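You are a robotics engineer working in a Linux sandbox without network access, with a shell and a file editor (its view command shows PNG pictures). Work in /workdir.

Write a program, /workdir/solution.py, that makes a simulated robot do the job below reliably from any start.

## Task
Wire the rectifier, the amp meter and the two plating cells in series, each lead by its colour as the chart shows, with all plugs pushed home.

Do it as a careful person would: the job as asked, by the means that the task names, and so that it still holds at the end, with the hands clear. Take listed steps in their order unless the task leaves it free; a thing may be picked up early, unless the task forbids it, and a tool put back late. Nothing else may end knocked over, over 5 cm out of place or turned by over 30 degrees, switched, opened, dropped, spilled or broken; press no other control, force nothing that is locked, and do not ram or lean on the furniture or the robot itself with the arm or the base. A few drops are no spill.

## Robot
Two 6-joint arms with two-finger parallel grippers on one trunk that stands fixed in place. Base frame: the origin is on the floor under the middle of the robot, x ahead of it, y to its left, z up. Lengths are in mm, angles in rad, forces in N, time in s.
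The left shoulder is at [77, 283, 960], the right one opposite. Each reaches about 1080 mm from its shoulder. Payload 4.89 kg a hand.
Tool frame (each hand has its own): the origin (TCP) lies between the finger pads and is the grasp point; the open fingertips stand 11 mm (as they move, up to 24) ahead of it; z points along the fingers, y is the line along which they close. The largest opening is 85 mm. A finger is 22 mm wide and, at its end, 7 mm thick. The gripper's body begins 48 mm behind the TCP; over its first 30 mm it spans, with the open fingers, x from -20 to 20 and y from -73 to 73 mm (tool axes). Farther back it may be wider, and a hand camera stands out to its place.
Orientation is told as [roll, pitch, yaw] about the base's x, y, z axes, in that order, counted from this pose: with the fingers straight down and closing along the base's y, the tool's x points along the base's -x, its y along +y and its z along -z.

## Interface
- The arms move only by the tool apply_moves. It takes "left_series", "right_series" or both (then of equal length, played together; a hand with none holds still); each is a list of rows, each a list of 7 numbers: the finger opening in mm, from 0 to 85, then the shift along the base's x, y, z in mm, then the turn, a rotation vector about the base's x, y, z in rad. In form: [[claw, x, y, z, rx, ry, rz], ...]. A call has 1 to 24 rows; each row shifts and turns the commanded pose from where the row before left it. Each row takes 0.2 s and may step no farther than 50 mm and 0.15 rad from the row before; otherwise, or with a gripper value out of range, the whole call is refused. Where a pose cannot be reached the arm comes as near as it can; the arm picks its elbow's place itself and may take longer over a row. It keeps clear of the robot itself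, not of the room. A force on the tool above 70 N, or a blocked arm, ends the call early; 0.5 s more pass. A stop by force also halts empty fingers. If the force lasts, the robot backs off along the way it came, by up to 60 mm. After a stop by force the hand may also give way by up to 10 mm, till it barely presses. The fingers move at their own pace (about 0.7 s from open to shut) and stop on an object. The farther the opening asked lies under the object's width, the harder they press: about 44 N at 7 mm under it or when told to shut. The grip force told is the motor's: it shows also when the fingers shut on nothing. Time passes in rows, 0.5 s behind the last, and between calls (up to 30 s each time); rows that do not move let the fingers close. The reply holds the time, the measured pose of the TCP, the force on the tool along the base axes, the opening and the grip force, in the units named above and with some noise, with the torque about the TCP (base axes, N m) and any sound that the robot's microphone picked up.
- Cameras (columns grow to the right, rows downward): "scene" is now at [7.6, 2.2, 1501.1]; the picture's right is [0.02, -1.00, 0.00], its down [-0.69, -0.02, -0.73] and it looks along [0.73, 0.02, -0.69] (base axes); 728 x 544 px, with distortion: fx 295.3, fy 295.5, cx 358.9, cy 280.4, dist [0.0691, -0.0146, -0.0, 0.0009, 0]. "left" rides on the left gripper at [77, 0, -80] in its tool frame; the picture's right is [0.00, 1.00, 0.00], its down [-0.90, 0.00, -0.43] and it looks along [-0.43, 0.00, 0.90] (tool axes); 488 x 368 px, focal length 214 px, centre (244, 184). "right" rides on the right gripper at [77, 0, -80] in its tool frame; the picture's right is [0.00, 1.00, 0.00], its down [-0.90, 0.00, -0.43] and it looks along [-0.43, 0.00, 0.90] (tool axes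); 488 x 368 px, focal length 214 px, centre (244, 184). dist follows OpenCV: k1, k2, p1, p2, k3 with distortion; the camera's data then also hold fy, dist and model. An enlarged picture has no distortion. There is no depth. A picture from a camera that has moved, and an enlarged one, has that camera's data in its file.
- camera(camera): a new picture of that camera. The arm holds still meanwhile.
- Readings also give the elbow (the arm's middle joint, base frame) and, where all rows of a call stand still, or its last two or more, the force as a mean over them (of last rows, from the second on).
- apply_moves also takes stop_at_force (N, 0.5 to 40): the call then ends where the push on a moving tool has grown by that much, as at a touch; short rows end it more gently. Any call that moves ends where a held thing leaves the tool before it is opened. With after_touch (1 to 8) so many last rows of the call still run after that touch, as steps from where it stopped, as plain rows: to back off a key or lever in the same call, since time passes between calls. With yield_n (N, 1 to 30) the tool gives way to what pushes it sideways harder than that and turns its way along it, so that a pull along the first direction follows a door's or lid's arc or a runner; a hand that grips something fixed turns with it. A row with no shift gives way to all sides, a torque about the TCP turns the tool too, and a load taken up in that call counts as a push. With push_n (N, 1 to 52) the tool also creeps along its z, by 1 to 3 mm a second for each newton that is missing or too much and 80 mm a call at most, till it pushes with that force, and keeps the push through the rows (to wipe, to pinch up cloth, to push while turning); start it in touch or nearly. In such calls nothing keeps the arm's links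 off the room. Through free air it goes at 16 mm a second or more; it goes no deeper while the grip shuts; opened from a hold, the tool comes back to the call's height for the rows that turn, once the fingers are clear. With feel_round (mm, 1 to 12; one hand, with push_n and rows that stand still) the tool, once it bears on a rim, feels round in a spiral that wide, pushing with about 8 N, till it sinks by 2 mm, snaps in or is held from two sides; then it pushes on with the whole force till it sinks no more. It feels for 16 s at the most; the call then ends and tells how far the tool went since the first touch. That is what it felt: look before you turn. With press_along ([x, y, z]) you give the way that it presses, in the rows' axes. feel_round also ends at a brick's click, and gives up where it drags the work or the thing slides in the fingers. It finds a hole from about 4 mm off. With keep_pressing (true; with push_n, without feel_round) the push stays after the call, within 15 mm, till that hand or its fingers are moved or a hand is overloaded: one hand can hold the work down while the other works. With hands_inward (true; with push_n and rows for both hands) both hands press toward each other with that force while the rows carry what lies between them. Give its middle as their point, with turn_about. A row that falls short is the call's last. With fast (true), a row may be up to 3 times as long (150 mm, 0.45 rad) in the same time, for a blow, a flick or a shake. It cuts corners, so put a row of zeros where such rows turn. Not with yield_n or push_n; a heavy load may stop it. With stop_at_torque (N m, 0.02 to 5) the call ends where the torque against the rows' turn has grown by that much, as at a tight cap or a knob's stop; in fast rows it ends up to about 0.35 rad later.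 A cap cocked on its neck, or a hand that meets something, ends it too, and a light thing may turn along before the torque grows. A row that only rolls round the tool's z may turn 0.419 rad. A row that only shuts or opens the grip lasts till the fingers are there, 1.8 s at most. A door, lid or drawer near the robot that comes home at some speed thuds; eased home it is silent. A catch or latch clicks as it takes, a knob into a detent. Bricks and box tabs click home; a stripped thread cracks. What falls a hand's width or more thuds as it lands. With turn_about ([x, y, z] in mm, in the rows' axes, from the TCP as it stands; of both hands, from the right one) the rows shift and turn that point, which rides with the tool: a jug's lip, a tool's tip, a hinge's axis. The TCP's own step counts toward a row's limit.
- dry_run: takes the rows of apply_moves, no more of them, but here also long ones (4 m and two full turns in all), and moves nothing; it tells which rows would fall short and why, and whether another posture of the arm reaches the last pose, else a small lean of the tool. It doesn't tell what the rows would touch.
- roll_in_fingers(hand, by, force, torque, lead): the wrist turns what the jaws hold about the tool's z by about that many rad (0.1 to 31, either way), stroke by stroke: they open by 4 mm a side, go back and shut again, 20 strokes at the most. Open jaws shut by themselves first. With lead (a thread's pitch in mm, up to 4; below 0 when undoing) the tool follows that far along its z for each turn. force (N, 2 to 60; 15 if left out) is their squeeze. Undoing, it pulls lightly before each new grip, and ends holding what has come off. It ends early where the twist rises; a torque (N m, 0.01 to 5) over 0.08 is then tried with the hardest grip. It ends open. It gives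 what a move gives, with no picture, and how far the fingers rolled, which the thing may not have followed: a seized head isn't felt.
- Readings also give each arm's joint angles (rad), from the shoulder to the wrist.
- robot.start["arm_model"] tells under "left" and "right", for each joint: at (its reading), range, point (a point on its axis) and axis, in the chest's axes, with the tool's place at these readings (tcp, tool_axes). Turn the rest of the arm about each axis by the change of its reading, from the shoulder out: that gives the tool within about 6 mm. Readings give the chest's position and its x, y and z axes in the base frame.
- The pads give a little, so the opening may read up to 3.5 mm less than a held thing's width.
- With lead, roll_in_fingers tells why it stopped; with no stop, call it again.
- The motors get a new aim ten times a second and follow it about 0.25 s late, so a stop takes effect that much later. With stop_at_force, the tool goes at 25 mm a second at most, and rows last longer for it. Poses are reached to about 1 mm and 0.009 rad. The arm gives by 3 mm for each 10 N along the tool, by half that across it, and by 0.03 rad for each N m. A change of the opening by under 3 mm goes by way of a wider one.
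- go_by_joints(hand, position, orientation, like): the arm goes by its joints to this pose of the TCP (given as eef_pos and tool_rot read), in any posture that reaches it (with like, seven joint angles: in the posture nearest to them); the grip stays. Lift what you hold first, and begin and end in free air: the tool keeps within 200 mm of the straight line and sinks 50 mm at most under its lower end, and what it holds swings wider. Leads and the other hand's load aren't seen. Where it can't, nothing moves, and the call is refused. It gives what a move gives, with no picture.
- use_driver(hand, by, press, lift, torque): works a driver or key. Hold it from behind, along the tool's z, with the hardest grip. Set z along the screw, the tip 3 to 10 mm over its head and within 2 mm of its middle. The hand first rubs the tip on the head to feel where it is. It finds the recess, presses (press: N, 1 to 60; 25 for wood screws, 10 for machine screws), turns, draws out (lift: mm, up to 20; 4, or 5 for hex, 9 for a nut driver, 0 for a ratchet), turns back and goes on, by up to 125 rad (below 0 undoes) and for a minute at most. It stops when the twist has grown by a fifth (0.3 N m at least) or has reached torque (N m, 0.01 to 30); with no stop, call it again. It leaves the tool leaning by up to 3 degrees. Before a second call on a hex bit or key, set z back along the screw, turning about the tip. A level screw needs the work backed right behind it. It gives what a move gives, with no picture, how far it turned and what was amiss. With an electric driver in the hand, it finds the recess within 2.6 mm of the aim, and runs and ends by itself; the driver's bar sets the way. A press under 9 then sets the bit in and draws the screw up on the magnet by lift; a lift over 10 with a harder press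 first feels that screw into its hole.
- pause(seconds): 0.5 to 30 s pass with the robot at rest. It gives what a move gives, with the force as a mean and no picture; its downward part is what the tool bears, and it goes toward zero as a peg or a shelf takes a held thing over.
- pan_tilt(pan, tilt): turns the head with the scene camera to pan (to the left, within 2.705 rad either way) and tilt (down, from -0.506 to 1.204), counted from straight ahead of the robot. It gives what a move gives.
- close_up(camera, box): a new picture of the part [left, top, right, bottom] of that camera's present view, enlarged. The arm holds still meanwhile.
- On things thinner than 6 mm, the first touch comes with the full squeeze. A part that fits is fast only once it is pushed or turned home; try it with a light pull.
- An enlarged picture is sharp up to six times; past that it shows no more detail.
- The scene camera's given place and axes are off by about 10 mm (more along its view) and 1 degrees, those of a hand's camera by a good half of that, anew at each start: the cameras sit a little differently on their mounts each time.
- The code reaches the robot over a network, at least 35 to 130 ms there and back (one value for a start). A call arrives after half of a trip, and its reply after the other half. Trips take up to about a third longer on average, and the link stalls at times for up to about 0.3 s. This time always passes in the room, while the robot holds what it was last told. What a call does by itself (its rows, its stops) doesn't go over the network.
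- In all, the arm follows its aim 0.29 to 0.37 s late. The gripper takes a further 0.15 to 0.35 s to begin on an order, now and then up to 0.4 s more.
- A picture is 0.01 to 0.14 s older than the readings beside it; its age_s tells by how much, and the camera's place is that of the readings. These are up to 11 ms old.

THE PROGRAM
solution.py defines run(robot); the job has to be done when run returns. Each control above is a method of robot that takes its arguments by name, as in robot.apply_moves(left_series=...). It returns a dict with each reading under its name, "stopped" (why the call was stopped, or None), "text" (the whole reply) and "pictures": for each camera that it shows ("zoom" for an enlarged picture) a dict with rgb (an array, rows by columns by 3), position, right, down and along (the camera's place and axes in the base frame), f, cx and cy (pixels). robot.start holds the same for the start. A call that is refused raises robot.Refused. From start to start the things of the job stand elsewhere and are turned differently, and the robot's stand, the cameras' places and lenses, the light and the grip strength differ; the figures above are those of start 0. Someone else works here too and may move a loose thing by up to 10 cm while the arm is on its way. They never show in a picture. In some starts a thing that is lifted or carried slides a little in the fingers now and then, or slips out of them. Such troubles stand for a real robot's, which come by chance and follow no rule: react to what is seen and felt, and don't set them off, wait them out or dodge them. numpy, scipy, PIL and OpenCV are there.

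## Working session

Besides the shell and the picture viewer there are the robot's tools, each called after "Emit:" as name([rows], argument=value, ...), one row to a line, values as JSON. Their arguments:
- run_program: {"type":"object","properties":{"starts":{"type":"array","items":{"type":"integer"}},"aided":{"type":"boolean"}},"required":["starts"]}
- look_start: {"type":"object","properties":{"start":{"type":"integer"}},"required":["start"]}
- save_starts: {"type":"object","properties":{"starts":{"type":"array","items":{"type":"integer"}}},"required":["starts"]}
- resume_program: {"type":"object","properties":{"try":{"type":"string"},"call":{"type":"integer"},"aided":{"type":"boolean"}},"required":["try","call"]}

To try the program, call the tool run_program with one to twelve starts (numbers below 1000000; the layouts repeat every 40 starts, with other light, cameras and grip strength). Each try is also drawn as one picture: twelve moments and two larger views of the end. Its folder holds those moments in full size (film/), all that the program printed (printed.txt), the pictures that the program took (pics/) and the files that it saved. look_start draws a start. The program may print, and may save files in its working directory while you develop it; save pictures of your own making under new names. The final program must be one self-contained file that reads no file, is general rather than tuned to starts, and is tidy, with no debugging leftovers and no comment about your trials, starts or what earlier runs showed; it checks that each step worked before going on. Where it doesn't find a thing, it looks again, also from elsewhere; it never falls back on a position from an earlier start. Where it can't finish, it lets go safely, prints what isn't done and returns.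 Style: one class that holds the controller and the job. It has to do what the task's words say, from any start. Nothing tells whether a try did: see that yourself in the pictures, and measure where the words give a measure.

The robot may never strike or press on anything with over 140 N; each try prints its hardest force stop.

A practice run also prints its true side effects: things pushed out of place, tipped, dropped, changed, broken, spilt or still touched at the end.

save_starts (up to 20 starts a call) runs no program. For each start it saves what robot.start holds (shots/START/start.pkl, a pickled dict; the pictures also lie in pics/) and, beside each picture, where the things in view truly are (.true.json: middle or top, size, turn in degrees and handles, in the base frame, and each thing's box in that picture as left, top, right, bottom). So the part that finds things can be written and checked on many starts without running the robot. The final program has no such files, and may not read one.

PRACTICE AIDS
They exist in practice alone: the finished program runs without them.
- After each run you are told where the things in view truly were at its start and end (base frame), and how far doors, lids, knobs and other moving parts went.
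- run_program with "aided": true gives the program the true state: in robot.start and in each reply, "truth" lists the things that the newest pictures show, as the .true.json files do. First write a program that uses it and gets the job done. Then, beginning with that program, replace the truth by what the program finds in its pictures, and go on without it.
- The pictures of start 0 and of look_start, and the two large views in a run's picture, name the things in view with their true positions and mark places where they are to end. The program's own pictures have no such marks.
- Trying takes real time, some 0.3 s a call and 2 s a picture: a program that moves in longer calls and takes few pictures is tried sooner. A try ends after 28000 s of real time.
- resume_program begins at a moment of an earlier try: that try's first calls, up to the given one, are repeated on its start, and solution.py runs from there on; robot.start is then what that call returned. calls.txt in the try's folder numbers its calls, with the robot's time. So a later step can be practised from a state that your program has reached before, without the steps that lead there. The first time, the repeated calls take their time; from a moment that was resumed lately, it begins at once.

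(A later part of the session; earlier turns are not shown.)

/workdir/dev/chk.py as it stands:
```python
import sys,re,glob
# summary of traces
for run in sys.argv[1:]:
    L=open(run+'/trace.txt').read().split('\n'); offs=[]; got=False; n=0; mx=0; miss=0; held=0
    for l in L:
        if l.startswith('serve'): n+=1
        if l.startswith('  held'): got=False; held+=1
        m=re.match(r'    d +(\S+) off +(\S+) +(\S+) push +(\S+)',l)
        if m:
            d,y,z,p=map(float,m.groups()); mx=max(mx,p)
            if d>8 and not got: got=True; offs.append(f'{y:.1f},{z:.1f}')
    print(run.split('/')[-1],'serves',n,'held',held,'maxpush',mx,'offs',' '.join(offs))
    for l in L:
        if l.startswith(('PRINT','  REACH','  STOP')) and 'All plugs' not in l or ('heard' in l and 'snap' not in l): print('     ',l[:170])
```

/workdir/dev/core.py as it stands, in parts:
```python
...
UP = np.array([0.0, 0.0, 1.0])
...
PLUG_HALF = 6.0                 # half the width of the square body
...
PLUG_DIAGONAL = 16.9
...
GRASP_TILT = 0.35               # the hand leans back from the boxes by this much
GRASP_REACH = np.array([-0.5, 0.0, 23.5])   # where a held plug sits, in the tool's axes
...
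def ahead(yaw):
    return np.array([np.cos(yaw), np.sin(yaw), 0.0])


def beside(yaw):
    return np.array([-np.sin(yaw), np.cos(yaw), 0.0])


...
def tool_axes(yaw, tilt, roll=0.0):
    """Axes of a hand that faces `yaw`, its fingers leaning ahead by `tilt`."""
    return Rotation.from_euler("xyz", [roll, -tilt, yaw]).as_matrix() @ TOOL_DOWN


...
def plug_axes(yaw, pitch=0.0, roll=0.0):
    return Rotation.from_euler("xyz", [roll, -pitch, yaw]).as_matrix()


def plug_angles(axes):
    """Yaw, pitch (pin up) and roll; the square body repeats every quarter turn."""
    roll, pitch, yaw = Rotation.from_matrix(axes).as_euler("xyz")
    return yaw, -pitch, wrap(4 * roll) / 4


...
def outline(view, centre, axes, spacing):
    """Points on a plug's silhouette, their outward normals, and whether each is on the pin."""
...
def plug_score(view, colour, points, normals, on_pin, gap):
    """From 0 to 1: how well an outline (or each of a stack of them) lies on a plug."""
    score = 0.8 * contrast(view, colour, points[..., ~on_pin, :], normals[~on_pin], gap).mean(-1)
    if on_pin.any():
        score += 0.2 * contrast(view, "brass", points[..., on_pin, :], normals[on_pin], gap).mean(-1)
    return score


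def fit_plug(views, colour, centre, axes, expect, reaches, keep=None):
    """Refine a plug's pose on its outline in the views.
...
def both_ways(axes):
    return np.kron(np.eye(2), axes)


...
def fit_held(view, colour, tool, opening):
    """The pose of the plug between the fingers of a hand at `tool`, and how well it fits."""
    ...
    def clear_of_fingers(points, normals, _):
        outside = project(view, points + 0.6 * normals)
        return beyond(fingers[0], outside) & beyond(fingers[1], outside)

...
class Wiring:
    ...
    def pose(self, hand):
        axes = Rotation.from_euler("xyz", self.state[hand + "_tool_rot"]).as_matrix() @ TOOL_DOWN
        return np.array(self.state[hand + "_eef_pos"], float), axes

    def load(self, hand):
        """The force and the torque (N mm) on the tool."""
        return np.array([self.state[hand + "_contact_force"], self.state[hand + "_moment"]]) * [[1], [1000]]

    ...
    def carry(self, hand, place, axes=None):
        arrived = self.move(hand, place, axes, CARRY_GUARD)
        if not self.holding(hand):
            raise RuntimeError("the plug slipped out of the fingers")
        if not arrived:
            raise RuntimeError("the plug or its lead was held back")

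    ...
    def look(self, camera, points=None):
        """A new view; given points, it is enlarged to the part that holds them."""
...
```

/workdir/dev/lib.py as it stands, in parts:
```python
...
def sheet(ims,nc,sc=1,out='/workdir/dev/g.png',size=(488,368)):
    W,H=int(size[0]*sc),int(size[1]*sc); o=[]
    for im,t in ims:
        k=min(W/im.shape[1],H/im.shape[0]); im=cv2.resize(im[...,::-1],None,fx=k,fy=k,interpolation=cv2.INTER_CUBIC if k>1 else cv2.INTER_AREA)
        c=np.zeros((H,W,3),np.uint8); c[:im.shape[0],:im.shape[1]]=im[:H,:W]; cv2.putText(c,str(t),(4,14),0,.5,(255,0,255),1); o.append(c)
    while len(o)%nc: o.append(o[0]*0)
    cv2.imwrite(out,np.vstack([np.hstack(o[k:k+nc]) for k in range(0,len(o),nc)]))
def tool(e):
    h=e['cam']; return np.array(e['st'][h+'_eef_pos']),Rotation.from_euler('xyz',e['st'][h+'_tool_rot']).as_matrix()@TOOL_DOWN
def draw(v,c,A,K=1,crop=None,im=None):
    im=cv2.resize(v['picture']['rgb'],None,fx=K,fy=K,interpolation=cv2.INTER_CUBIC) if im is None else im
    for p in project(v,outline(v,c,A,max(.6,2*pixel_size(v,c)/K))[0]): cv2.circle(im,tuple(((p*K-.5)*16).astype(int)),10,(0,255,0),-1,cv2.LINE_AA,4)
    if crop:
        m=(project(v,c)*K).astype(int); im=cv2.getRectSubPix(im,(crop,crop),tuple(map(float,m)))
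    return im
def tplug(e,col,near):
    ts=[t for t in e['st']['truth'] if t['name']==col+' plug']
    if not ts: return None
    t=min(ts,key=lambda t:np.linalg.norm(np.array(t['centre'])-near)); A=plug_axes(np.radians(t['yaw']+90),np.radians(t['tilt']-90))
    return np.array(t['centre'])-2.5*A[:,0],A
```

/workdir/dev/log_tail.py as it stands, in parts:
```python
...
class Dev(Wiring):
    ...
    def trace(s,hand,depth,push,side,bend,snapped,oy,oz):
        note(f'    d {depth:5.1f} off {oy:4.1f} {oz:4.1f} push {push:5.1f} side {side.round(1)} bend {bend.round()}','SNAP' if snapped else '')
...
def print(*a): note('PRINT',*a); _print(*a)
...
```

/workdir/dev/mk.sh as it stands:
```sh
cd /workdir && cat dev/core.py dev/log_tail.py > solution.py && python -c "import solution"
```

View /workdir/dev/g.png

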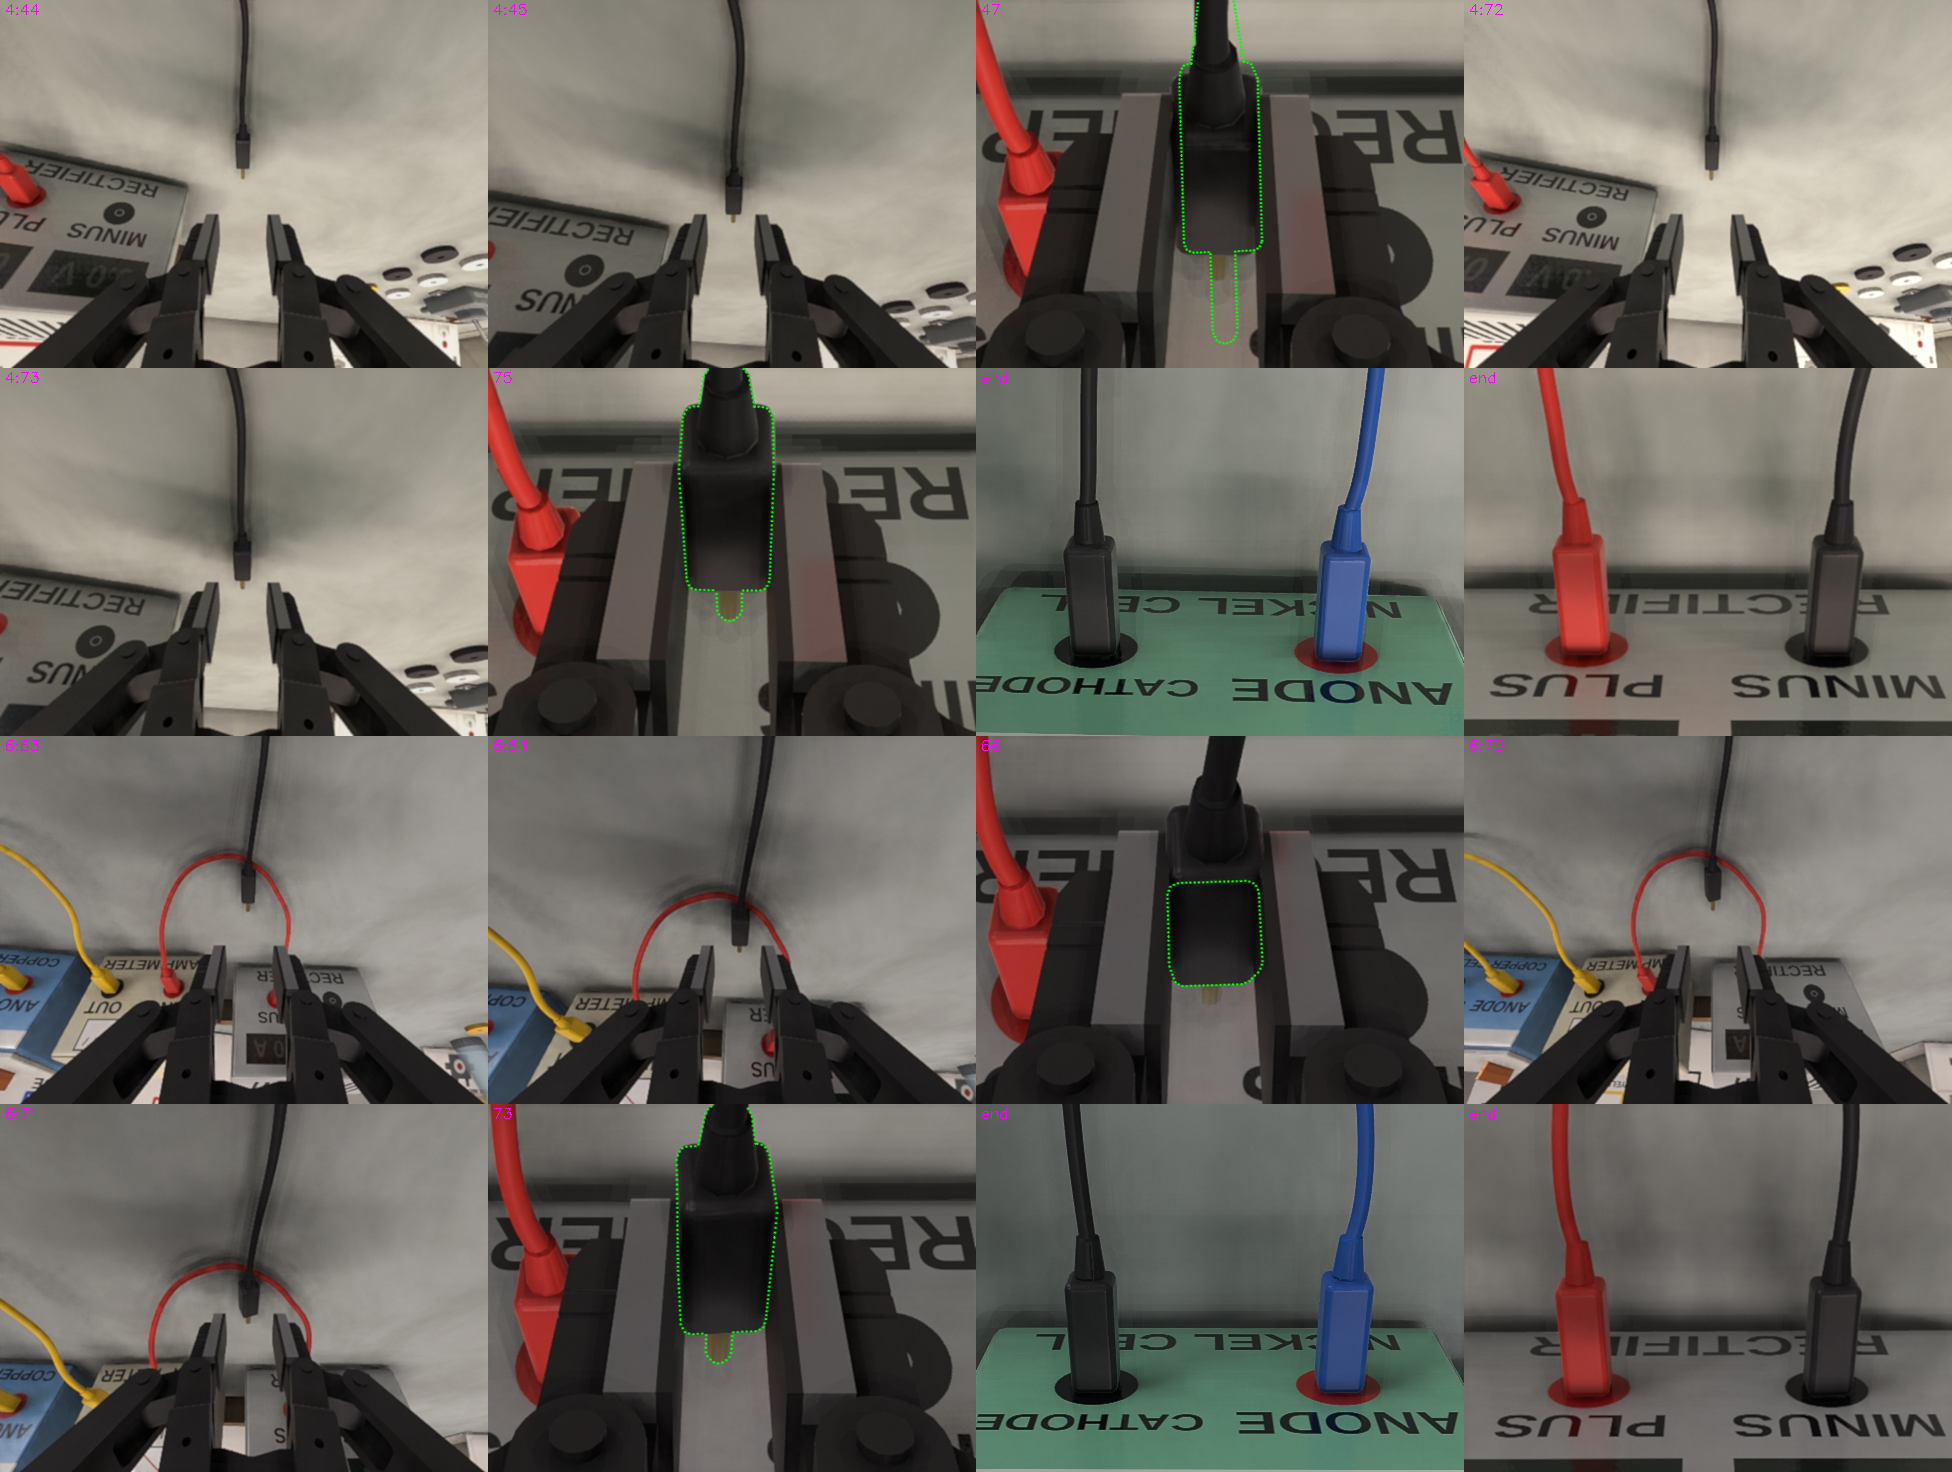

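```bash
cd /workdir/dev; cat > ed.py <<'EOF'
class Ed:
    def __init__(s,f='/workdir/dev/core.py'): s.f=f; s.s=open(f).read()
    def rep(s,a,b):
        assert s.s.count(a)>=1,a
        s.s=s.s.replace(a,b)
    def between(s,a,b,new):
        i=s.s.index(a); j=s.s.index(b,i); s.s=s.s[:i]+new+s.s[j:]
    def save(s): open(s.f,'w').write(s.s)
EOF
python - <<'EOF'
from ed import Ed
e=Ed()
e.between("    def between_pads(","def seated_gap",'''    level = hand @ tool_axes(0, GRASP_TILT).T
    usual = place + hand @ GRASP_REACH

    def between_pads(centre, axes):
        ways = np.column_stack([axes[:, 0], hand[:, 1], np.cross(axes[:, 0], hand[:, 1])])
        prior = np.append((usual - centre) @ ways, np.cross(axes[:, 0], level[:, 0]) @ ways)
        return both_ways(ways), prior, np.array([4, 1.0, 3, 0.1, 0.15, 0.03])

    def likelihood(fit):
        centre, axes, fits = fit
        strangeness = np.linalg.norm(centre - usual) / 8 + np.linalg.norm(axes[:, 0] - level[:, 0]) / 0.35
        return fits.sum() * fits.mean() * (1 - 0.08 * strangeness)

    shifts = np.array([[x, 0, z] for x in np.arange(-10, 10.1, 1) for z in np.arange(-7, 7.1, 1)])
    near = np.linalg.norm(shifts, axis=1) < 2.5
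    shifts = shifts @ level.T
    roll = np.pi / 4 - np.arccos(np.clip(opening / PLUG_DIAGONAL, 0, 1))
    guesses, plain_guesses = [], []
    for pitch in np.arange(-6, 7) * 0.07:
        for turn in (roll, -roll) if opening > 2 * PLUG_HALF + 0.6 else (0.0,):
            axes = level @ plug_axes(0, pitch, turn)
            points, normals, on_pin = outline(view, usual, axes, 0.8)
            used = clear_of_fingers(points, normals, on_pin)
            scores = plug_score(view, colour, points[used] + shifts[:, None], normals[used], on_pin[used], 0.8)
            guesses.append((scores.max(), usual + shifts[scores.argmax()], axes))
            if abs(pitch) < 0.1:
                plain_guesses.append((0, usual + shifts[near][scores[near].argmax()], axes))
    guesses = sorted(guesses, key=lambda guess: -guess[0])[:8] + plain_guesses
    return max((fit_plug([view], colour, centre, axes, between_pads, (1.5, 1.0, 0.7, 0.5), clear_of_fingers)
                for _, centre, axes in guesses), key=likelihood)


''')
e.rep('''        self.carry(hand, face["middle"] - 74 * ahead(face["yaw"]) + 41 * UP)
        place, axes = self.pose(hand)
        view = self.look(hand, [place + axes @ (GRASP_REACH + (0, y, z)) for y in (-25, 25) for z in (-34, 32)])
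''','''        along, across = ahead(face["yaw"]), beside(face["yaw"])
        self.carry(hand, face["middle"] - 90 * along + 41 * UP)
        place, axes = self.pose(hand)
        view = self.look(hand, [place + axes @ GRASP_REACH + x * along + y * across + x / 3 * UP
                                for x in (-30, 40) for y in (-20, 20)])
''')
e.rep("seen against the box's plain middle","seen against the bench and the box's middle")
e.save()
EOF
cat > e_held.py <<'EOF'
from lib import *
import time
ims=[]; rows=[]
for run in sys.argv[1:]:
    log=load(run)
    for i,e in enumerate(log):
        if not (e['tag'].startswith('held') or e['tag']=='see_held'): continue
        col=e.get('colour') or e['tag'].split()[1]; h=e['cam']; b=e['bench'][h] if isinstance(e['bench'],dict) else {'left':741,'right':739.3}[h]
        v=view(e); t0=time.time(); gap=e['st'][h+'_finger_gap']; c,A,q=fit_held(v,col,tool(e),gap); T=tplug(e,col,c) if 'truth' in e['st'] else None
        d=np.full(3,np.nan); dp=np.nan
        if T and np.linalg.norm((c-T[0])[1])<4: d=c+31*A[:,0]-T[0]-31*T[1][:,0]-[0,0,b-740]; dp=np.degrees(plug_angles(A)[1]-plug_angles(T[1])[1])
        rows.append([*d,dp,q.mean()])
        if q.mean()<.74 or abs(d[2])>1.6 or abs(d[0])>4 or abs(dp)>4.5 or abs(plug_angles(A)[1])>.15:
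            print(run[-11:],i,col,gap,d,f'dp {dp:.1f} pitch {np.degrees(plug_angles(A)[1]):.0f} q {q.mean():.2f}'); ims.append((draw(v,c,A)[:,94:394],f'{run[-2:]} {i}'))
rows=np.array(rows); print(len(rows),np.nanmean(rows,0),np.nanstd(rows,0))
if ims: sheet(ims[:24],8,.8,size=(300,368))
EOF
python e_held.py ../runs/008_* ../runs/010_* ../runs/012_*
```

```text
/008_start1 28 blue 11.9 [-1.38  1.92  1.86] dp 0.8 pitch 7 q 0.93
008_start10 24 black 16.9 [ 4.08 -3.57 -0.21] dp 4.4 pitch -4 q 0.88
008_start13 24 black 13.0 [  7.53 -16.1    0.54] dp 1.5 pitch -5 q 0.88
/008_start3 16 black 11.7 [32.38 29.07 -5.27] dp -2.3 pitch -10 q 0.76
/008_start3 24 black 12.0 [19.53 24.31  1.38] dp 0.9 pitch 5 q 0.83
/008_start6 24 black 12.1 [ 23.49 -29.27   1.73] dp 1.4 pitch -5 q 0.87
/010_start1 35 blue 11.8 [0.14 1.5  1.79] dp 1.4 pitch 0 q 0.88
010_start10 71 black 11.9 [14.09 19.85  0.29] dp 2.5 pitch 1 q 0.86
010_start10 80 black 17.1 [3.74 0.1  0.91] dp 5.9 pitch 7 q 0.86
/010_start3 71 black 12.2 [29.6  24.93  0.22] dp 1.3 pitch 3 q 0.86
/010_start6 26 blue 11.9 [-0.77 -0.09  1.9 ] dp 1.3 pitch 0 q 0.79
/010_start6 39 black 16.8 [ 5.04 -1.9   0.06] dp 5.4 pitch 3 q 0.85
/012_start0 45 blue 11.8 [ 0.21 -0.29  1.86] dp 0.7 pitch 1 q 0.86
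/012_start0 52 blue 11.9 [ 0.05 -0.55  1.72] dp 1.0 pitch 0 q 0.85
/012_start1 17 blue 12.0 [-0.44  1.29  1.75] dp 0.7 pitch 1 q 0.87
/012_start4 47 black 12.0 [ 1.66 -0.78  0.98] dp 1.4 pitch 1 q 0.69
/012_start5 17 blue 12.2 [-0.33  0.63  1.61] dp 0.9 pitch 1 q 0.84
/012_start6 59 black 12.0 [ 18.47 -28.32   0.98] dp 0.8 pitch -0 q 0.83
/012_start6 66 black 11.9 [14.5  24.82  0.65] dp 1.2 pitch -3 q 0.79
106 [2.08 0.47 0.65 1.29 0.84] [5.67 6.91 0.78 0.93 0.04]
```

View /workdir/dev/g.png

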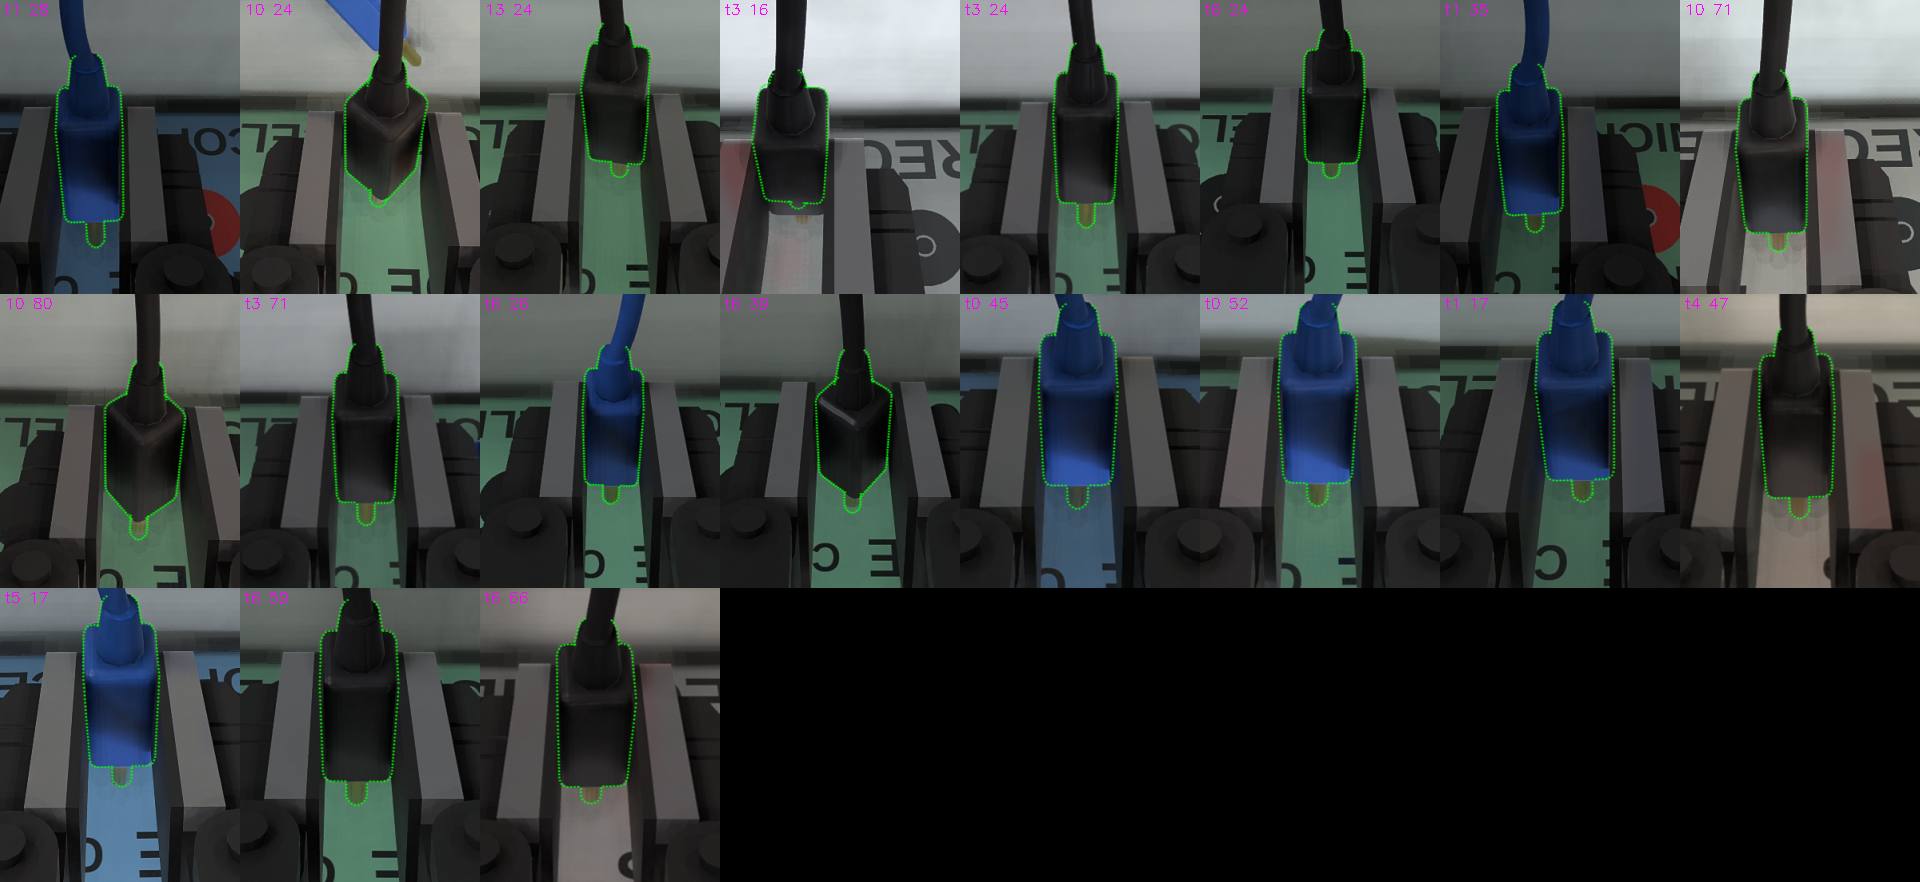

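```bash
cd /workdir/dev; python - <<'EOF'
from ed import Ed
e=Ed()
e.between("    guesses, plain_guesses = [], []","def seated_gap",'''    guesses = []
    for pitch in np.arange(-6, 7) * 0.07:
        for turn in (roll, -roll) if opening > 2 * PLUG_HALF + 0.6 else (0.0,):
            axes = level @ plug_axes(0, pitch, turn)
            points, normals, on_pin = outline(view, usual, axes, 0.8)
            used = clear_of_fingers(points, normals, on_pin)
            scores = plug_score(view, colour, points[used] + shifts[:, None], normals[used], on_pin[used], 0.8)
            guesses.append((usual + shifts[scores.argmax()], axes))
            if abs(pitch) < 0.15:
                guesses.append((usual + shifts[near][scores[near].argmax()], axes))
    return max((fit_plug([view], colour, centre, axes, between_pads, (2.0, 1.2, 0.7, 0.5), clear_of_fingers)
                for centre, axes in guesses), key=likelihood)


''')
e.save()
e=Ed('lib.py')
e.rep("A=plug_axes(np.radians(t['yaw']+90),np.radians(t['tilt']-90))","A=plug_axes(np.radians(t['yaw']+90) if yaw is None else yaw,np.radians(t['tilt']-90))")
e.rep("def tplug(e,col,near):","def tplug(e,col,near,yaw=None):")
e.save()
e=Ed('e_held.py'); e.rep("tplug(e,col,c) if","tplug(e,col,c,plug_angles(A)[0]) if"); e.rep("abs(d[2])>1.6","abs(d[2]-.5)>1.6"); e.save()
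EOF
python e_held.py ../runs/008_* ../runs/010_* ../runs/012_*; sh mk.sh
```

```text
010_start10 80 black 17.1 [ 3.68 -0.28  0.92] dp 5.8 pitch 7 q 0.87
/010_start6 39 black 16.8 [ 5.09 -0.54  0.06] dp 5.4 pitch 3 q 0.84
/012_start4 47 black 12.0 [ 1.86 -1.18  0.88] dp 1.5 pitch 2 q 0.67
106 [ 0.61 -0.07  0.7   1.32  0.85] [1.25 0.8  0.52 0.84 0.04]
```

Emit:
run_program(starts=[3,7,8,9,10,11,12], aided=true)

```text
start 3: the program ran to its end; ended at 652 s after 424 calls; force stops 0; side effects: none; picture: runs/013_start3/film.png
truly, at the start (base frame, mm): red lead middle [569.0, 114.0, 743.0]; red plug middle [666.0, 144.0, 746.0], turned -101.0 degrees; red plug middle [648.0, 51.0, 746.0], turned -101.0 degrees; yellow lead middle [586.0, -109.0, 743.0]; yellow plug middle [648.0, -34.0, 746.0], turned -72.0 degrees; yellow plug middle [693.0, -125.0, 746.0], turned -73.0 degrees; blue lead middle [567.0, -101.0, 746.0]; blue plug middle [669.0, -76.0, 746.0], turned -100.0 degrees; blue plug middle [640.0, -165.0, 746.0], turned -102.0 degrees; black lead middle [465.0, -60.0, 642.0]; black plug middle [559.0, 223.0, 747.0], turned -63.0 degrees; black plug middle [574.0, -333.0, 747.0], turned -113.0 degrees; rectifier middle [816.0, 173.0, 799.0], turned -85.0 degrees
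truly, at the end (base frame, mm): red lead middle [676.0, 78.0, 773.0]; red plug middle [757.0, 136.0, 785.0], turned -85.0 degrees; red plug middle [770.0, 36.0, 785.0], turned -88.0 degrees; yellow lead middle [682.0, -78.0, 774.0]; yellow plug middle [773.0, -28.0, 785.0], turned -88.0 degrees; yellow plug middle [768.0, -130.0, 785.0], turned -92.0 degrees; blue lead middle [670.0, -241.0, 773.0]; blue plug middle [765.0, -193.0, 785.0], turned -92.0 degrees; blue plug middle [750.0, -303.0, 785.0], turned -94.0 degrees; black lead middle [577.0, -97.0, 755.0]; black plug middle [751.0, 199.0, 785.0], turned -85.0 degrees; black plug middle [745.0, -367.0, 785.0], turned -148.0 degrees; nickel cell middle [810.0, -340.0, 801.0], turned -94.0 degrees; carbon pad middle [790.0, 595.0, 744.0], turned -90.0 degrees
blue lead at the copper cell: the plug was not seen in the fingers
All plugs are home.

start 7: the program ran to its end; ended at 725 s after 501 calls; force stops 0; side effects: none; picture: runs/013_start7/film.png
truly, at the start (base frame, mm): red lead middle [673.0, 214.0, 743.0]; red plug middle [731.0, 298.0, 746.0], turned -63.0 degrees; red plug middle [774.0, 213.0, 746.0], turned -63.0 degrees; yellow lead middle [710.0, 29.0, 743.0]; yellow plug middle [796.0, 83.0, 746.0], turned -86.0 degrees; yellow plug middle [802.0, -13.0, 746.0], turned -86.0 degrees; blue lead middle [715.0, -127.0, 744.0]; blue plug middle [798.0, -70.0, 746.0], turned -83.0 degrees; blue plug middle [809.0, -165.0, 746.0], turned -83.0 degrees; black lead middle [638.0, 172.0, 742.0]; black plug middle [791.0, 469.0, 746.0], turned -91.0 degrees; black plug middle [777.0, -131.0, 746.0], turned -91.0 degrees
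truly, at the end (base frame, mm): red lead middle [781.0, 227.0, 774.0]; red plug middle [872.0, 280.0, 785.0], turned -88.0 degrees; red plug middle [866.0, 175.0, 785.0], turned -89.0 degrees; yellow lead middle [775.0, 49.0, 773.0]; yellow plug middle [867.0, 111.0, 785.0], turned -89.0 degrees; yellow plug middle [856.0, -5.0, 785.0], turned -79.0 degrees; blue lead middle [806.0, -156.0, 809.0]; blue plug middle [868.0, -68.0, 785.0], turned -78.0 degrees; blue plug middle [848.0, -153.0, 785.0], turned -88.0 degrees; black lead middle [710.0, 64.0, 752.0]; black plug middle [870.0, 344.0, 785.0], turned -89.0 degrees; black plug middle [850.0, -217.0, 785.0], turned -88.0 degrees
no plug was found on the bench
no plug was found on the bench
no plug was found on the bench
no plug was found on the bench
no plug was found on the bench
no plug was found on the bench
no plug was found on the bench
no plug was found on the bench
no plug was found on the bench
no plug was found on the bench
no plug was found on the bench
no plug was found on the bench
no plug was found on the bench
no plug was found on the bench
no plug was found on the bench
no plug was found on the bench
no plug was found on the bench
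no plug was found on the bench
no plug was found on the bench
black lead at the nickel cell: the fingers did not close on the black plug alone
black lead at the nickel cell: the right hand met something on its way
black lead at the nickel cell: the right hand met something on its way
Not done: the black plug is not home in the nickel cell.

start 8: the program ran to its end; ended at 627 s after 426 calls; force stops 0; side effects: none; picture: runs/013_start8/film.png
truly, at the start (base frame, mm): red lead middle [598.0, 195.0, 743.0]; red plug middle [668.0, 268.0, 746.0], turned -72.0 degrees; red plug middle [697.0, 177.0, 746.0], turned -72.0 degrees; yellow lead middle [538.0, 102.0, 743.0]; yellow plug middle [609.0, 175.0, 746.0], turned -72.0 degrees; yellow plug middle [638.0, 84.0, 746.0], turned -72.0 degrees; blue lead middle [582.0, -145.0, 743.0]; blue plug middle [642.0, -64.0, 746.0], turned -64.0 degrees; blue plug middle [683.0, -149.0, 746.0], turned -64.0 degrees; black lead middle [513.0, 86.0, 741.0]; black plug middle [638.0, 395.0, 746.0], turned -86.0 degrees; black plug middle [680.0, -203.0, 746.0], turned -86.0 degrees; rectifier middle [835.0, 315.0, 799.0], turned -90.0 degrees; nickel cell middle [817.0, -196.0, 801.0], turned -106.0 degrees; copper cell middle [835.0, -13.0, 801.0], turned -90.0 degrees; amp meter middle [833.0, 143.0, 794.0], turned -91.0 degrees
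truly, at the end (base frame, mm): red lead middle [685.0, 230.0, 774.0]; red plug middle [773.0, 283.0, 785.0], turned -90.0 degrees; red plug middle [773.0, 176.0, 785.0], turned -91.0 degrees; yellow lead middle [684.0, 65.0, 774.0]; yellow plug middle [772.0, 112.0, 785.0], turned -91.0 degrees; yellow plug middle [773.0, 19.0, 785.0], turned -90.0 degrees; blue lead middle [683.0, -90.0, 774.0]; blue plug middle [773.0, -45.0, 785.0], turned -90.0 degrees; blue plug middle [768.0, -153.0, 785.0], turned -103.0 degrees; black lead middle [589.0, 80.0, 752.0]; black plug middle [773.0, 347.0, 785.0], turned -90.0 degrees; black plug middle [753.0, -215.0, 785.0], turned -104.0 degrees; rectifier middle [835.0, 315.0, 799.0], turned -90.0 degrees; nickel cell middle [821.0, -199.0, 801.0], turned -104.0 degrees
All plugs are home.

start 9: the program ran to its end; ended at 666 s after 455 calls; force stops 0; side effects: none; picture: runs/013_start9/film.png
truly, at the start (base frame, mm): red lead middle [691.0, 174.0, 743.0]; red plug middle [780.0, 222.0, 746.0], turned -89.0 degrees; red plug middle [781.0, 127.0, 746.0], turned -89.0 degrees; yellow lead middle [676.0, 1.0, 743.0]; yellow plug middle [778.0, 8.0, 746.0], turned -115.0 degrees; yellow plug middle [738.0, -79.0, 746.0], turned -115.0 degrees; blue lead middle [704.0, -170.0, 743.0]; blue plug middle [792.0, -120.0, 746.0], turned -88.0 degrees; blue plug middle [795.0, -215.0, 746.0], turned -88.0 degrees; black lead middle [632.0, 2.0, 742.0]; black plug middle [747.0, 316.0, 746.0], turned -84.0 degrees; black plug middle [808.0, -281.0, 746.0], turned -84.0 degrees
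truly, at the end (base frame, mm): red lead middle [774.0, 130.0, 774.0]; red plug middle [873.0, 183.0, 785.0], turned -90.0 degrees; red plug middle [849.0, 70.0, 785.0], turned -87.0 degrees; yellow lead middle [771.0, -39.0, 773.0]; yellow plug middle [852.0, 6.0, 785.0], turned -87.0 degrees; yellow plug middle [867.0, -77.0, 785.0], turned -95.0 degrees; blue lead middle [778.0, -184.0, 773.0]; blue plug middle [862.0, -140.0, 785.0], turned -96.0 degrees; blue plug middle [868.0, -246.0, 785.0], turned -102.0 degrees; black lead middle [692.0, -8.0, 752.0]; black plug middle [873.0, 247.0, 785.0], turned -90.0 degrees; black plug middle [855.0, -308.0, 785.0], turned -102.0 degrees
All plugs are home.

start 10: the program ran to its end; ended at 655 s after 438 calls; force stops 0; side effects: none; picture: runs/013_start10/film.png
truly, at the start (base frame, mm): red lead middle [579.0, 261.0, 743.0]; red plug middle [680.0, 272.0, 746.0], turned -112.0 degrees; red plug middle [645.0, 184.0, 746.0], turned -112.0 degrees; yellow lead middle [541.0, -2.0, 743.0]; yellow plug middle [599.0, 81.0, 746.0], turned -63.0 degrees; yellow plug middle [642.0, -5.0, 746.0], turned -63.0 degrees; blue lead middle [624.0, -243.0, 743.0]; blue plug middle [672.0, -155.0, 746.0], turned -56.0 degrees; blue plug middle [726.0, -233.0, 746.0], turned -56.0 degrees; black lead middle [486.0, 71.0, 679.0]; black plug middle [626.0, 352.0, 748.0], turned -75.0 degrees; black plug middle [601.0, -224.0, 748.0], turned -110.0 degrees; rectifier middle [820.0, 266.0, 799.0], turned -93.0 degrees; nickel cell middle [825.0, -231.0, 801.0], turned -90.0 degrees; copper cell middle [831.0, -69.0, 801.0], turned -91.0 degrees
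truly, at the end (base frame, mm): red lead middle [676.0, 180.0, 774.0]; red plug middle [757.0, 237.0, 785.0], turned -93.0 degrees; red plug middle [770.0, 123.0, 785.0], turned -92.0 degrees; yellow lead middle [681.0, 15.0, 773.0]; yellow plug middle [767.0, 60.0, 785.0], turned -93.0 degrees; yellow plug middle [772.0, -33.0, 785.0], turned -92.0 degrees; blue lead middle [684.0, -146.0, 768.0]; blue plug middle [770.0, -97.0, 785.0], turned -92.0 degrees; blue plug middle [772.0, -199.0, 785.0], turned -89.0 degrees; black lead middle [597.0, 33.0, 758.0]; black plug middle [760.0, 301.0, 785.0], turned -108.0 degrees; black plug middle [773.0, -262.0, 785.0], turned -83.0 degrees; rectifier middle [820.0, 266.0, 799.0], turned -93.0 degrees; nickel cell middle [835.0, -230.0, 801.0], turned -89.0 degrees
All plugs are home.

start 11: the program ran to its end; ended at 704 s after 461 calls; force stops 0; side effects: none; picture: runs/013_start11/film.png
truly, at the start (base frame, mm): red lead middle [624.0, 128.0, 743.0]; red plug middle [721.0, 157.0, 746.0], turned -101.0 degrees; red plug middle [702.0, 64.0, 746.0], turned -101.0 degrees; yellow lead middle [611.0, 10.0, 743.0]; yellow plug middle [713.0, 9.0, 746.0], turned -119.0 degrees; yellow plug middle [667.0, -75.0, 746.0], turned -119.0 degrees; blue lead middle [631.0, -260.0, 743.0]; blue plug middle [724.0, -220.0, 746.0], turned -94.0 degrees; blue plug middle [716.0, -315.0, 746.0], turned -95.0 degrees; black lead middle [560.0, 3.0, 735.0]; black plug middle [641.0, 327.0, 746.0], turned -79.0 degrees; black plug middle [764.0, -260.0, 746.0], turned -78.0 degrees; rectifier middle [882.0, 171.0, 799.0], turned -88.0 degrees
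truly, at the end (base frame, mm): red lead middle [725.0, 85.0, 774.0]; red plug middle [821.0, 137.0, 785.0], turned -88.0 degrees; red plug middle [805.0, 34.0, 785.0], turned -84.0 degrees; yellow lead middle [729.0, -82.0, 773.0]; yellow plug middle [812.0, -29.0, 785.0], turned -84.0 degrees; yellow plug middle [823.0, -121.0, 785.0], turned -90.0 degrees; blue lead middle [727.0, -225.0, 771.0]; blue plug middle [823.0, -185.0, 785.0], turned -90.0 degrees; blue plug middle [805.0, -280.0, 785.0], turned -92.0 degrees; black lead middle [638.0, -59.0, 752.0]; black plug middle [819.0, 201.0, 785.0], turned -88.0 degrees; black plug middle [802.0, -344.0, 785.0], turned -93.0 degrees; nickel cell middle [865.0, -314.0, 801.0], turned -92.0 degrees
All plugs are home.

start 12: the program ran to its end; ended at 1344 s after 891 calls; force stops 0; side effects: cells nickel tipped; picture: runs/013_start12/film.png
truly, at the start (base frame, mm): red lead middle [681.0, 47.0, 743.0]; red plug middle [739.0, 130.0, 746.0], turned -63.0 degrees; red plug middle [782.0, 46.0, 746.0], turned -63.0 degrees; yellow lead middle [617.0, -126.0, 746.0]; yellow plug middle [673.0, -41.0, 746.0], turned -61.0 degrees; yellow plug middle [718.0, -125.0, 746.0], turned -62.0 degrees; blue lead middle [716.0, -237.0, 743.0]; blue plug middle [817.0, -237.0, 746.0], turned -118.0 degrees; blue plug middle [773.0, -321.0, 746.0], turned -118.0 degrees; black lead middle [628.0, -99.0, 742.0]; black plug middle [750.0, 212.0, 746.0], turned -85.0 degrees; black plug middle [798.0, -386.0, 746.0], turned -85.0 degrees
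truly, at the end (base frame, mm): red lead middle [768.0, -11.0, 774.0]; red plug middle [852.0, 47.0, 785.0], turned -60.0 degrees; red plug middle [855.0, -25.0, 785.0], turned -80.0 degrees; yellow lead middle [777.0, -145.0, 773.0]; yellow plug middle [865.0, -87.0, 785.0], turned -81.0 degrees; yellow plug middle [865.0, -186.0, 785.0], turned -85.0 degrees; blue lead middle [731.0, -308.0, 840.0]; blue plug middle [870.0, -251.0, 786.0], turned -84.0 degrees; blue plug middle [626.0, -370.0, 852.0], turned -164.0 degrees; black lead middle [678.0, -221.0, 812.0]; black plug middle [820.0, 102.0, 785.0], turned -59.0 degrees; black plug middle [563.0, -388.0, 854.0], turned -158.0 degrees; nickel cell middle [599.0, -395.0, 790.0], turned -164.0 degrees
blue lead at the nickel cell: the fingers did not close on the blue plug alone
red lead at the amp meter: the plug or its lead was held back
black lead at the nickel cell: the fingers did not close on the black plug alone
black lead at the nickel cell: the fingers did not close on the black plug alone
black lead at the nickel cell: the fingers did not close on the black plug alone
blue lead at the nickel cell: the fingers did not close on the blue plug alone
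blue lead at the nickel cell: the fingers did not close on the blue plug alone
black lead at the nickel cell: the fingers did not close on the black plug alone
blue lead at the nickel cell: the fingers did not close on the blue plug alone
black lead at the nickel cell: the fingers did not close on the black plug alone
black lead at the nickel cell: the fingers did not close on the black plug alone
blue lead at the nickel cell: the fingers did not close on the blue plug alone
black lead at the nickel cell: the fingers did not close on the black plug alone
blue lead at the nickel cell: the fingers did not close on the blue plug alone
black lead at the nickel cell: the fingers did not close on the black plug alone
blue lead at the nickel cell: the fingers did not close on the blue plug alone
blue lead at the nickel cell: the fingers did not close on the blue plug alone
black lead at the nickel cell: the fingers did not close on the black plug alone
black lead at the nickel cell: the fingers did not close on the black plug alone
blue lead at the nickel cell: the fingers did not close on the blue plug alone
blue lead at the nickel cell: the fingers did not close on the blue plug alone
the nickel cell's sockets were not seen
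the nickel cell's sockets were not seen
All plugs are home.
```

```bash
cd /workdir; grep -v "^    d" runs/013_start12/trace.txt | cut -c1-210 | sed 's/np.float64//g; s/array//g' | head -90
```

```text
survey pic 13 [('red', 0.94), ('red', 0.94), ('yel', 0.95), ('yel', 0.94), ('blu', 0.88), ('blu', 0.82), ('bla', 0.94), ('bla', 0.94)] seated 0
serve ('copper cell', -1) blue call 35 pic 14 (([ 815., -234.,  747.]), ([-29.,   0.,  -1.]), {'opening': 28.0, 'fit': True, 'room': (21.82226726786024), 'cost': 0.0})
  held blue gap 11.9 at [-1.86  1.11 23.31] ang [ 0.2  1.  -2.6] q 0.90
  call 65 heard: snap
  seated blue gap 0.1
survey pic 20 [('red', 0.94), ('red', 0.94), ('yel', 0.95), ('yel', 0.95), ('blu', 0.86), ('bla', 0.94), ('bla', 0.94)] seated 1
serve ('nickel cell', 1) blue call 81 pic 21 (([ 809., -360.,  747.]), ([-18.,   0.,   5.]), {'opening': 28.0, 'fit': True, 'room': (1.060814514704751), 'cost': 4.800000000000001})
PRINT blue lead at the nickel cell: the fingers did not close on the blue plug alone
survey pic 25 [('red', 0.94), ('red', 0.94), ('yel', 0.95), ('yel', 0.95), ('blu', 0.86), ('bla', 0.94), ('bla', 0.9)] seated 1
serve ('rectifier', -1) red call 99 pic 26 (([739., 129., 747.]), ([27.,  0., -5.]), {'opening': 28.0, 'fit': True, 'room': (50.2542344499492), 'cost': 0.0})
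  held red gap 12.2 at [-1.88  0.26 24.32] ang [-0.1  1.1  0.7] q 0.86
  call 129 heard: snap
  seated red gap -0.5
survey pic 32 [('red', 0.93), ('yel', 0.95), ('yel', 0.95), ('blu', 0.86), ('bla', 0.94), ('bla', 0.9)] seated 2
serve ('amp meter', 1) red call 146 pic 33 (([830.,  25., 747.]), ([15.,  0., -2.]), {'opening': 28.0, 'fit': True, 'room': (0.8985696049638481), 'cost': 0.0})
  STOP call 160 ['play', 'move', 'carry', 'see_box', 'insert'] stopped in row 2 (left hand): the force on the tool changed by as much as was asked; the c
PRINT red lead at the amp meter: the plug or its lead was held back
survey pic 37 [('red', 0.93), ('yel', 0.95), ('yel', 0.94), ('blu', 0.86), ('bla', 0.94), ('bla', 0.89)] seated 2
serve ('amp meter', 1) red call 172 pic 38 (([830.,  27., 747.]), ([15.,  0., -1.]), {'opening': 28.0, 'fit': True, 'room': (1.20987723707829), 'cost': 0.0})
  held red gap 11.8 at [-0.82  0.16 25.53] ang [-0.1  1.1 -0.3] q 0.84
  call 203 heard: snap
  seated red gap -0.0
survey pic 44 [('yel', 0.95), ('yel', 0.94), ('blu', 0.86), ('bla', 0.94), ('bla', 0.9)] seated 3
serve ('copper cell', 1) yellow call 220 pic 45 (([ 716., -125.,  748.]), ([ 28.,   0., -19.]), {'opening': 28.0, 'fit': True, 'room': (54.533282016085984), 'cost': 0.0})
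  held yellow gap 12.1 at [-0.85  1.2  23.91] ang [ 0.4  1.3 -1.3] q 0.92
  call 252 heard: snap
  seated yellow gap -0.9
  seated blue gap 0.1
survey pic 51 [('yel', 0.91), ('blu', 0.86), ('bla', 0.94), ('bla', 0.89)] seated 4
serve ('amp meter', -1) yellow call 268 pic 52 (([694., -67., 748.]), ([79., -0., 26.]), {'opening': 28.0, 'fit': True, 'room': (85.58098251008478), 'cost': 0.0})
  held yellow gap 11.8 at [-2.34  0.06 24.  ] ang [0.1 1.7 1.2] q 0.80
  call 307 heard: snap
  REACH 318 ['move', 'travel', 'inspect'] row 1 (row 1: joint 3 at its end (1 is at the shoulder); short by 4.0 mm and 0.017 rad)
  seated red gap 0.2
  seated yellow gap -0.3
survey pic 58 [('blu', 0.86), ('bla', 0.94), ('bla', 0.9)] seated 5
serve ('rectifier', 1) black call 323 pic 59 (([751., 212., 747.]), ([ 4.,  0., -1.]), {'opening': 28.0, 'fit': True, 'room': (85.99380688013267), 'cost': 0.0})
  held black gap 12.0 at [-0.83 -0.29 22.97] ang [-0.1  0.7  0.5] q 0.85
  call 356 heard: snap
  seated black gap -0.1
  seated red gap -0.1
survey pic 65 [('blu', 0.86), ('bla', 0.89)] seated 6
serve ('nickel cell', -1) black call 371 pic 66 (([ 791., -390.,  749.]), ([-1.,  0., 35.]), {'opening': 28.0, 'fit': True, 'room': (1.6954812206478), 'cost': 4.800000000000001})
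PRINT black lead at the nickel cell: the fingers did not close on the black plug alone
survey pic 70 [('blu', 0.87), ('bla', 0.88)] seated 6
serve ('nickel cell', -1) black call 390 pic 71 (([ 791., -388.,  749.]), ([-0.,  0., 34.]), {'opening': 28.0, 'fit': True, 'room': (1.986840057851197), 'cost': 4.800000000000001})
  STOP call 398 ['play', 'grip', 'pick', 'serve', 'serve'] stopped in row 1 (right hand): the held thing left the tool; the commanded pose is now the
PRINT black lead at the nickel cell: the fingers did not close on the black plug alone
survey pic 75 [('blu', 0.86), ('bla', 0.91)] seated 6
serve ('nickel cell', -1) black call 408 pic 76 (([ 793., -377.,  748.]), ([ 4.,  0., 29.]), {'opening': 28.0, 'fit': True, 'room': (3.0099512069390544), 'cost': 4.800000000000001})
PRINT black lead at the nickel cell: the fingers did not close on the black plug alone
survey pic 80 [('blu', 0.86), ('bla', 0.93)] seated 6
serve ('nickel cell', 1) blue call 427 pic 81 (([ 815., -360.,  747.]), ([-18.,   0.,   4.]), {'opening': 28.0, 'fit': True, 'room': (-1.0137907952266687), 'cost': (10.882744771360
PRINT blue lead at the nickel cell: the fingers did not close on the blue plug alone
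survey pic 85 [('blu', 0.85), ('bla', 0.92)] seated 6
serve ('nickel cell', 1) blue call 448 pic 86 (([ 812., -365.,  749.]), ([-21.,   0., -33.]), {'opening': 28.0, 'fit': True, 'room': (-2.0353706755822714), 'cost': (17.012224053493
PRINT blue lead at the nickel cell: the fingers did not close on the blue plug alone
survey pic 90 [('blu', 0.87), ('bla', 0.9)] seated 6
serve ('nickel cell', -1) black call 468 pic 91 (([ 792., -390.,  749.]), ([-3.,  0., 39.]), {'opening': 28.0, 'fit': True, 'room': (1.362927712438934), 'cost': 4.800000000000001})
  STOP call 476 ['play', 'grip', 'pick', 'serve', 'serve'] stopped in row 1 (right hand): the held thing left the tool; the commanded pose is now the
PRINT black lead at the nickel cell: the fingers did not close on the black plug alone
survey pic 95 [('blu', 0.87), ('bla', 0.92)] seated 6
serve ('nickel cell', 1) blue call 486 pic 96 (([ 813., -373.,  747.]), ([-23.,   0.,   9.]), {'opening': 28.0, 'fit': True, 'room': (0.20032648412752674), 'cost': 4.800000000000001})
PRINT blue lead at the nickel cell: the fingers did not close on the blue plug alone
survey pic 100 [('blu', 0.86), ('bla', 0.86)] seated 6
serve ('nickel cell', -1) black call 504 pic 101 (([ 792., -395.,  749.]), ([-5.,  0., 41.]), {'opening': 28.0, 'fit': True, 'room': (0.722953765455598), 'cost': 4.800000000000001})
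PRINT black lead at the nickel cell: the fingers did not close on the black plug alone
survey pic 105 [('blu', 0.85), ('bla', 0.87)] seated 6
serve ('nickel cell', -1) black call 524 pic 106 (([ 792., -389.,  749.]), ([-6.,  0., 40.]), {'opening': 28.0, 'fit': True, 'room': (1.1754337371194197), 'cost': 4.800000000000001})
PRINT black lead at the nickel cell: the fingers did not close on the black plug alone
survey pic 110 [('blu', 0.86), ('bla', 0.9)] seated 6
serve ('nickel cell', 1) blue call 542 pic 111 (([ 816., -371.,  747.]), ([-22.,   0.,   9.]), {'opening': 28.0, 'fit': True, 'room': (-2.3285957153733534), 'cost': (18.77157429224
PRINT blue lead at the nickel cell: the fingers did not close on the blue plug alone
survey pic 115 [('blu', 0.86), ('bla', 0.87)] seated 6
serve ('nickel cell', -1) black call 561 pic 116 (([ 793., -386.,  749.]), ([-2.,  0., 36.]), {'opening': 28.0, 'fit': True, 'room': (1.5897945131373956), 'cost': 4.800000000000001})
PRINT black lead at the nickel cell: the fingers did not close on the black plug alone
survey pic 120 [('blu', 0.86), ('bla', 0.92)] seated 6
serve ('nickel cell', 1) blue call 580 pic 121 (([ 817., -371.,  747.]), ([-20.,   0.,   5.]), {'opening': 28.0, 'fit': True, 'room': (-1.1786297460092445), 'cost': (11.87177847605
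PRINT blue lead at the nickel cell: the fingers did not close on the blue plug alone
survey pic 125 [('blu', 0.86), ('bla', 0.9)] seated 6
serve ('nickel cell', -1) black call 598 pic 126 (([ 794., -387.,  749.]), ([-2.,  0., 34.]), {'opening': 28.0, 'fit': True, 'room': (1.5897530994518543), 'cost': 4.800000000000001})
PRINT black lead at the nickel cell: the fingers did not close on the black plug alone
survey pic 130 [('blu', 0.86), ('bla', 0.9)] seated 6
serve ('nickel cell', 1) blue call 617 pic 131 (([ 819., -372.,  747.]), ([-21.,   0.,   8.]), {'opening': 28.0, 'fit': True, 'room': (-2.324472063747521), 'cost': (18.746832382485
  STOP call 625 ['play', 'grip', 'pick', 'serve', 'serve'] stopped in row 1 (right hand): the held thing left the tool; the commanded pose is now the
PRINT blue lead at the nickel cell: the fingers did not close on the blue plug alone
survey pic 135 [('blu', 0.86), ('bla', 0.88)] seated 6
serve ('nickel cell', 1) blue call 635 pic 136 (([ 815., -391.,  748.]), ([-28.,   0.,  14.]), {'opening': 28.0, 'fit': True, 'room': (-0.5086642885092942), 'cost': (7.851985731055
PRINT blue lead at the nickel cell: the fingers did not close on the blue plug alone
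survey pic 140 [('blu', 0.87), ('bla', 0.8)] seated 6
```

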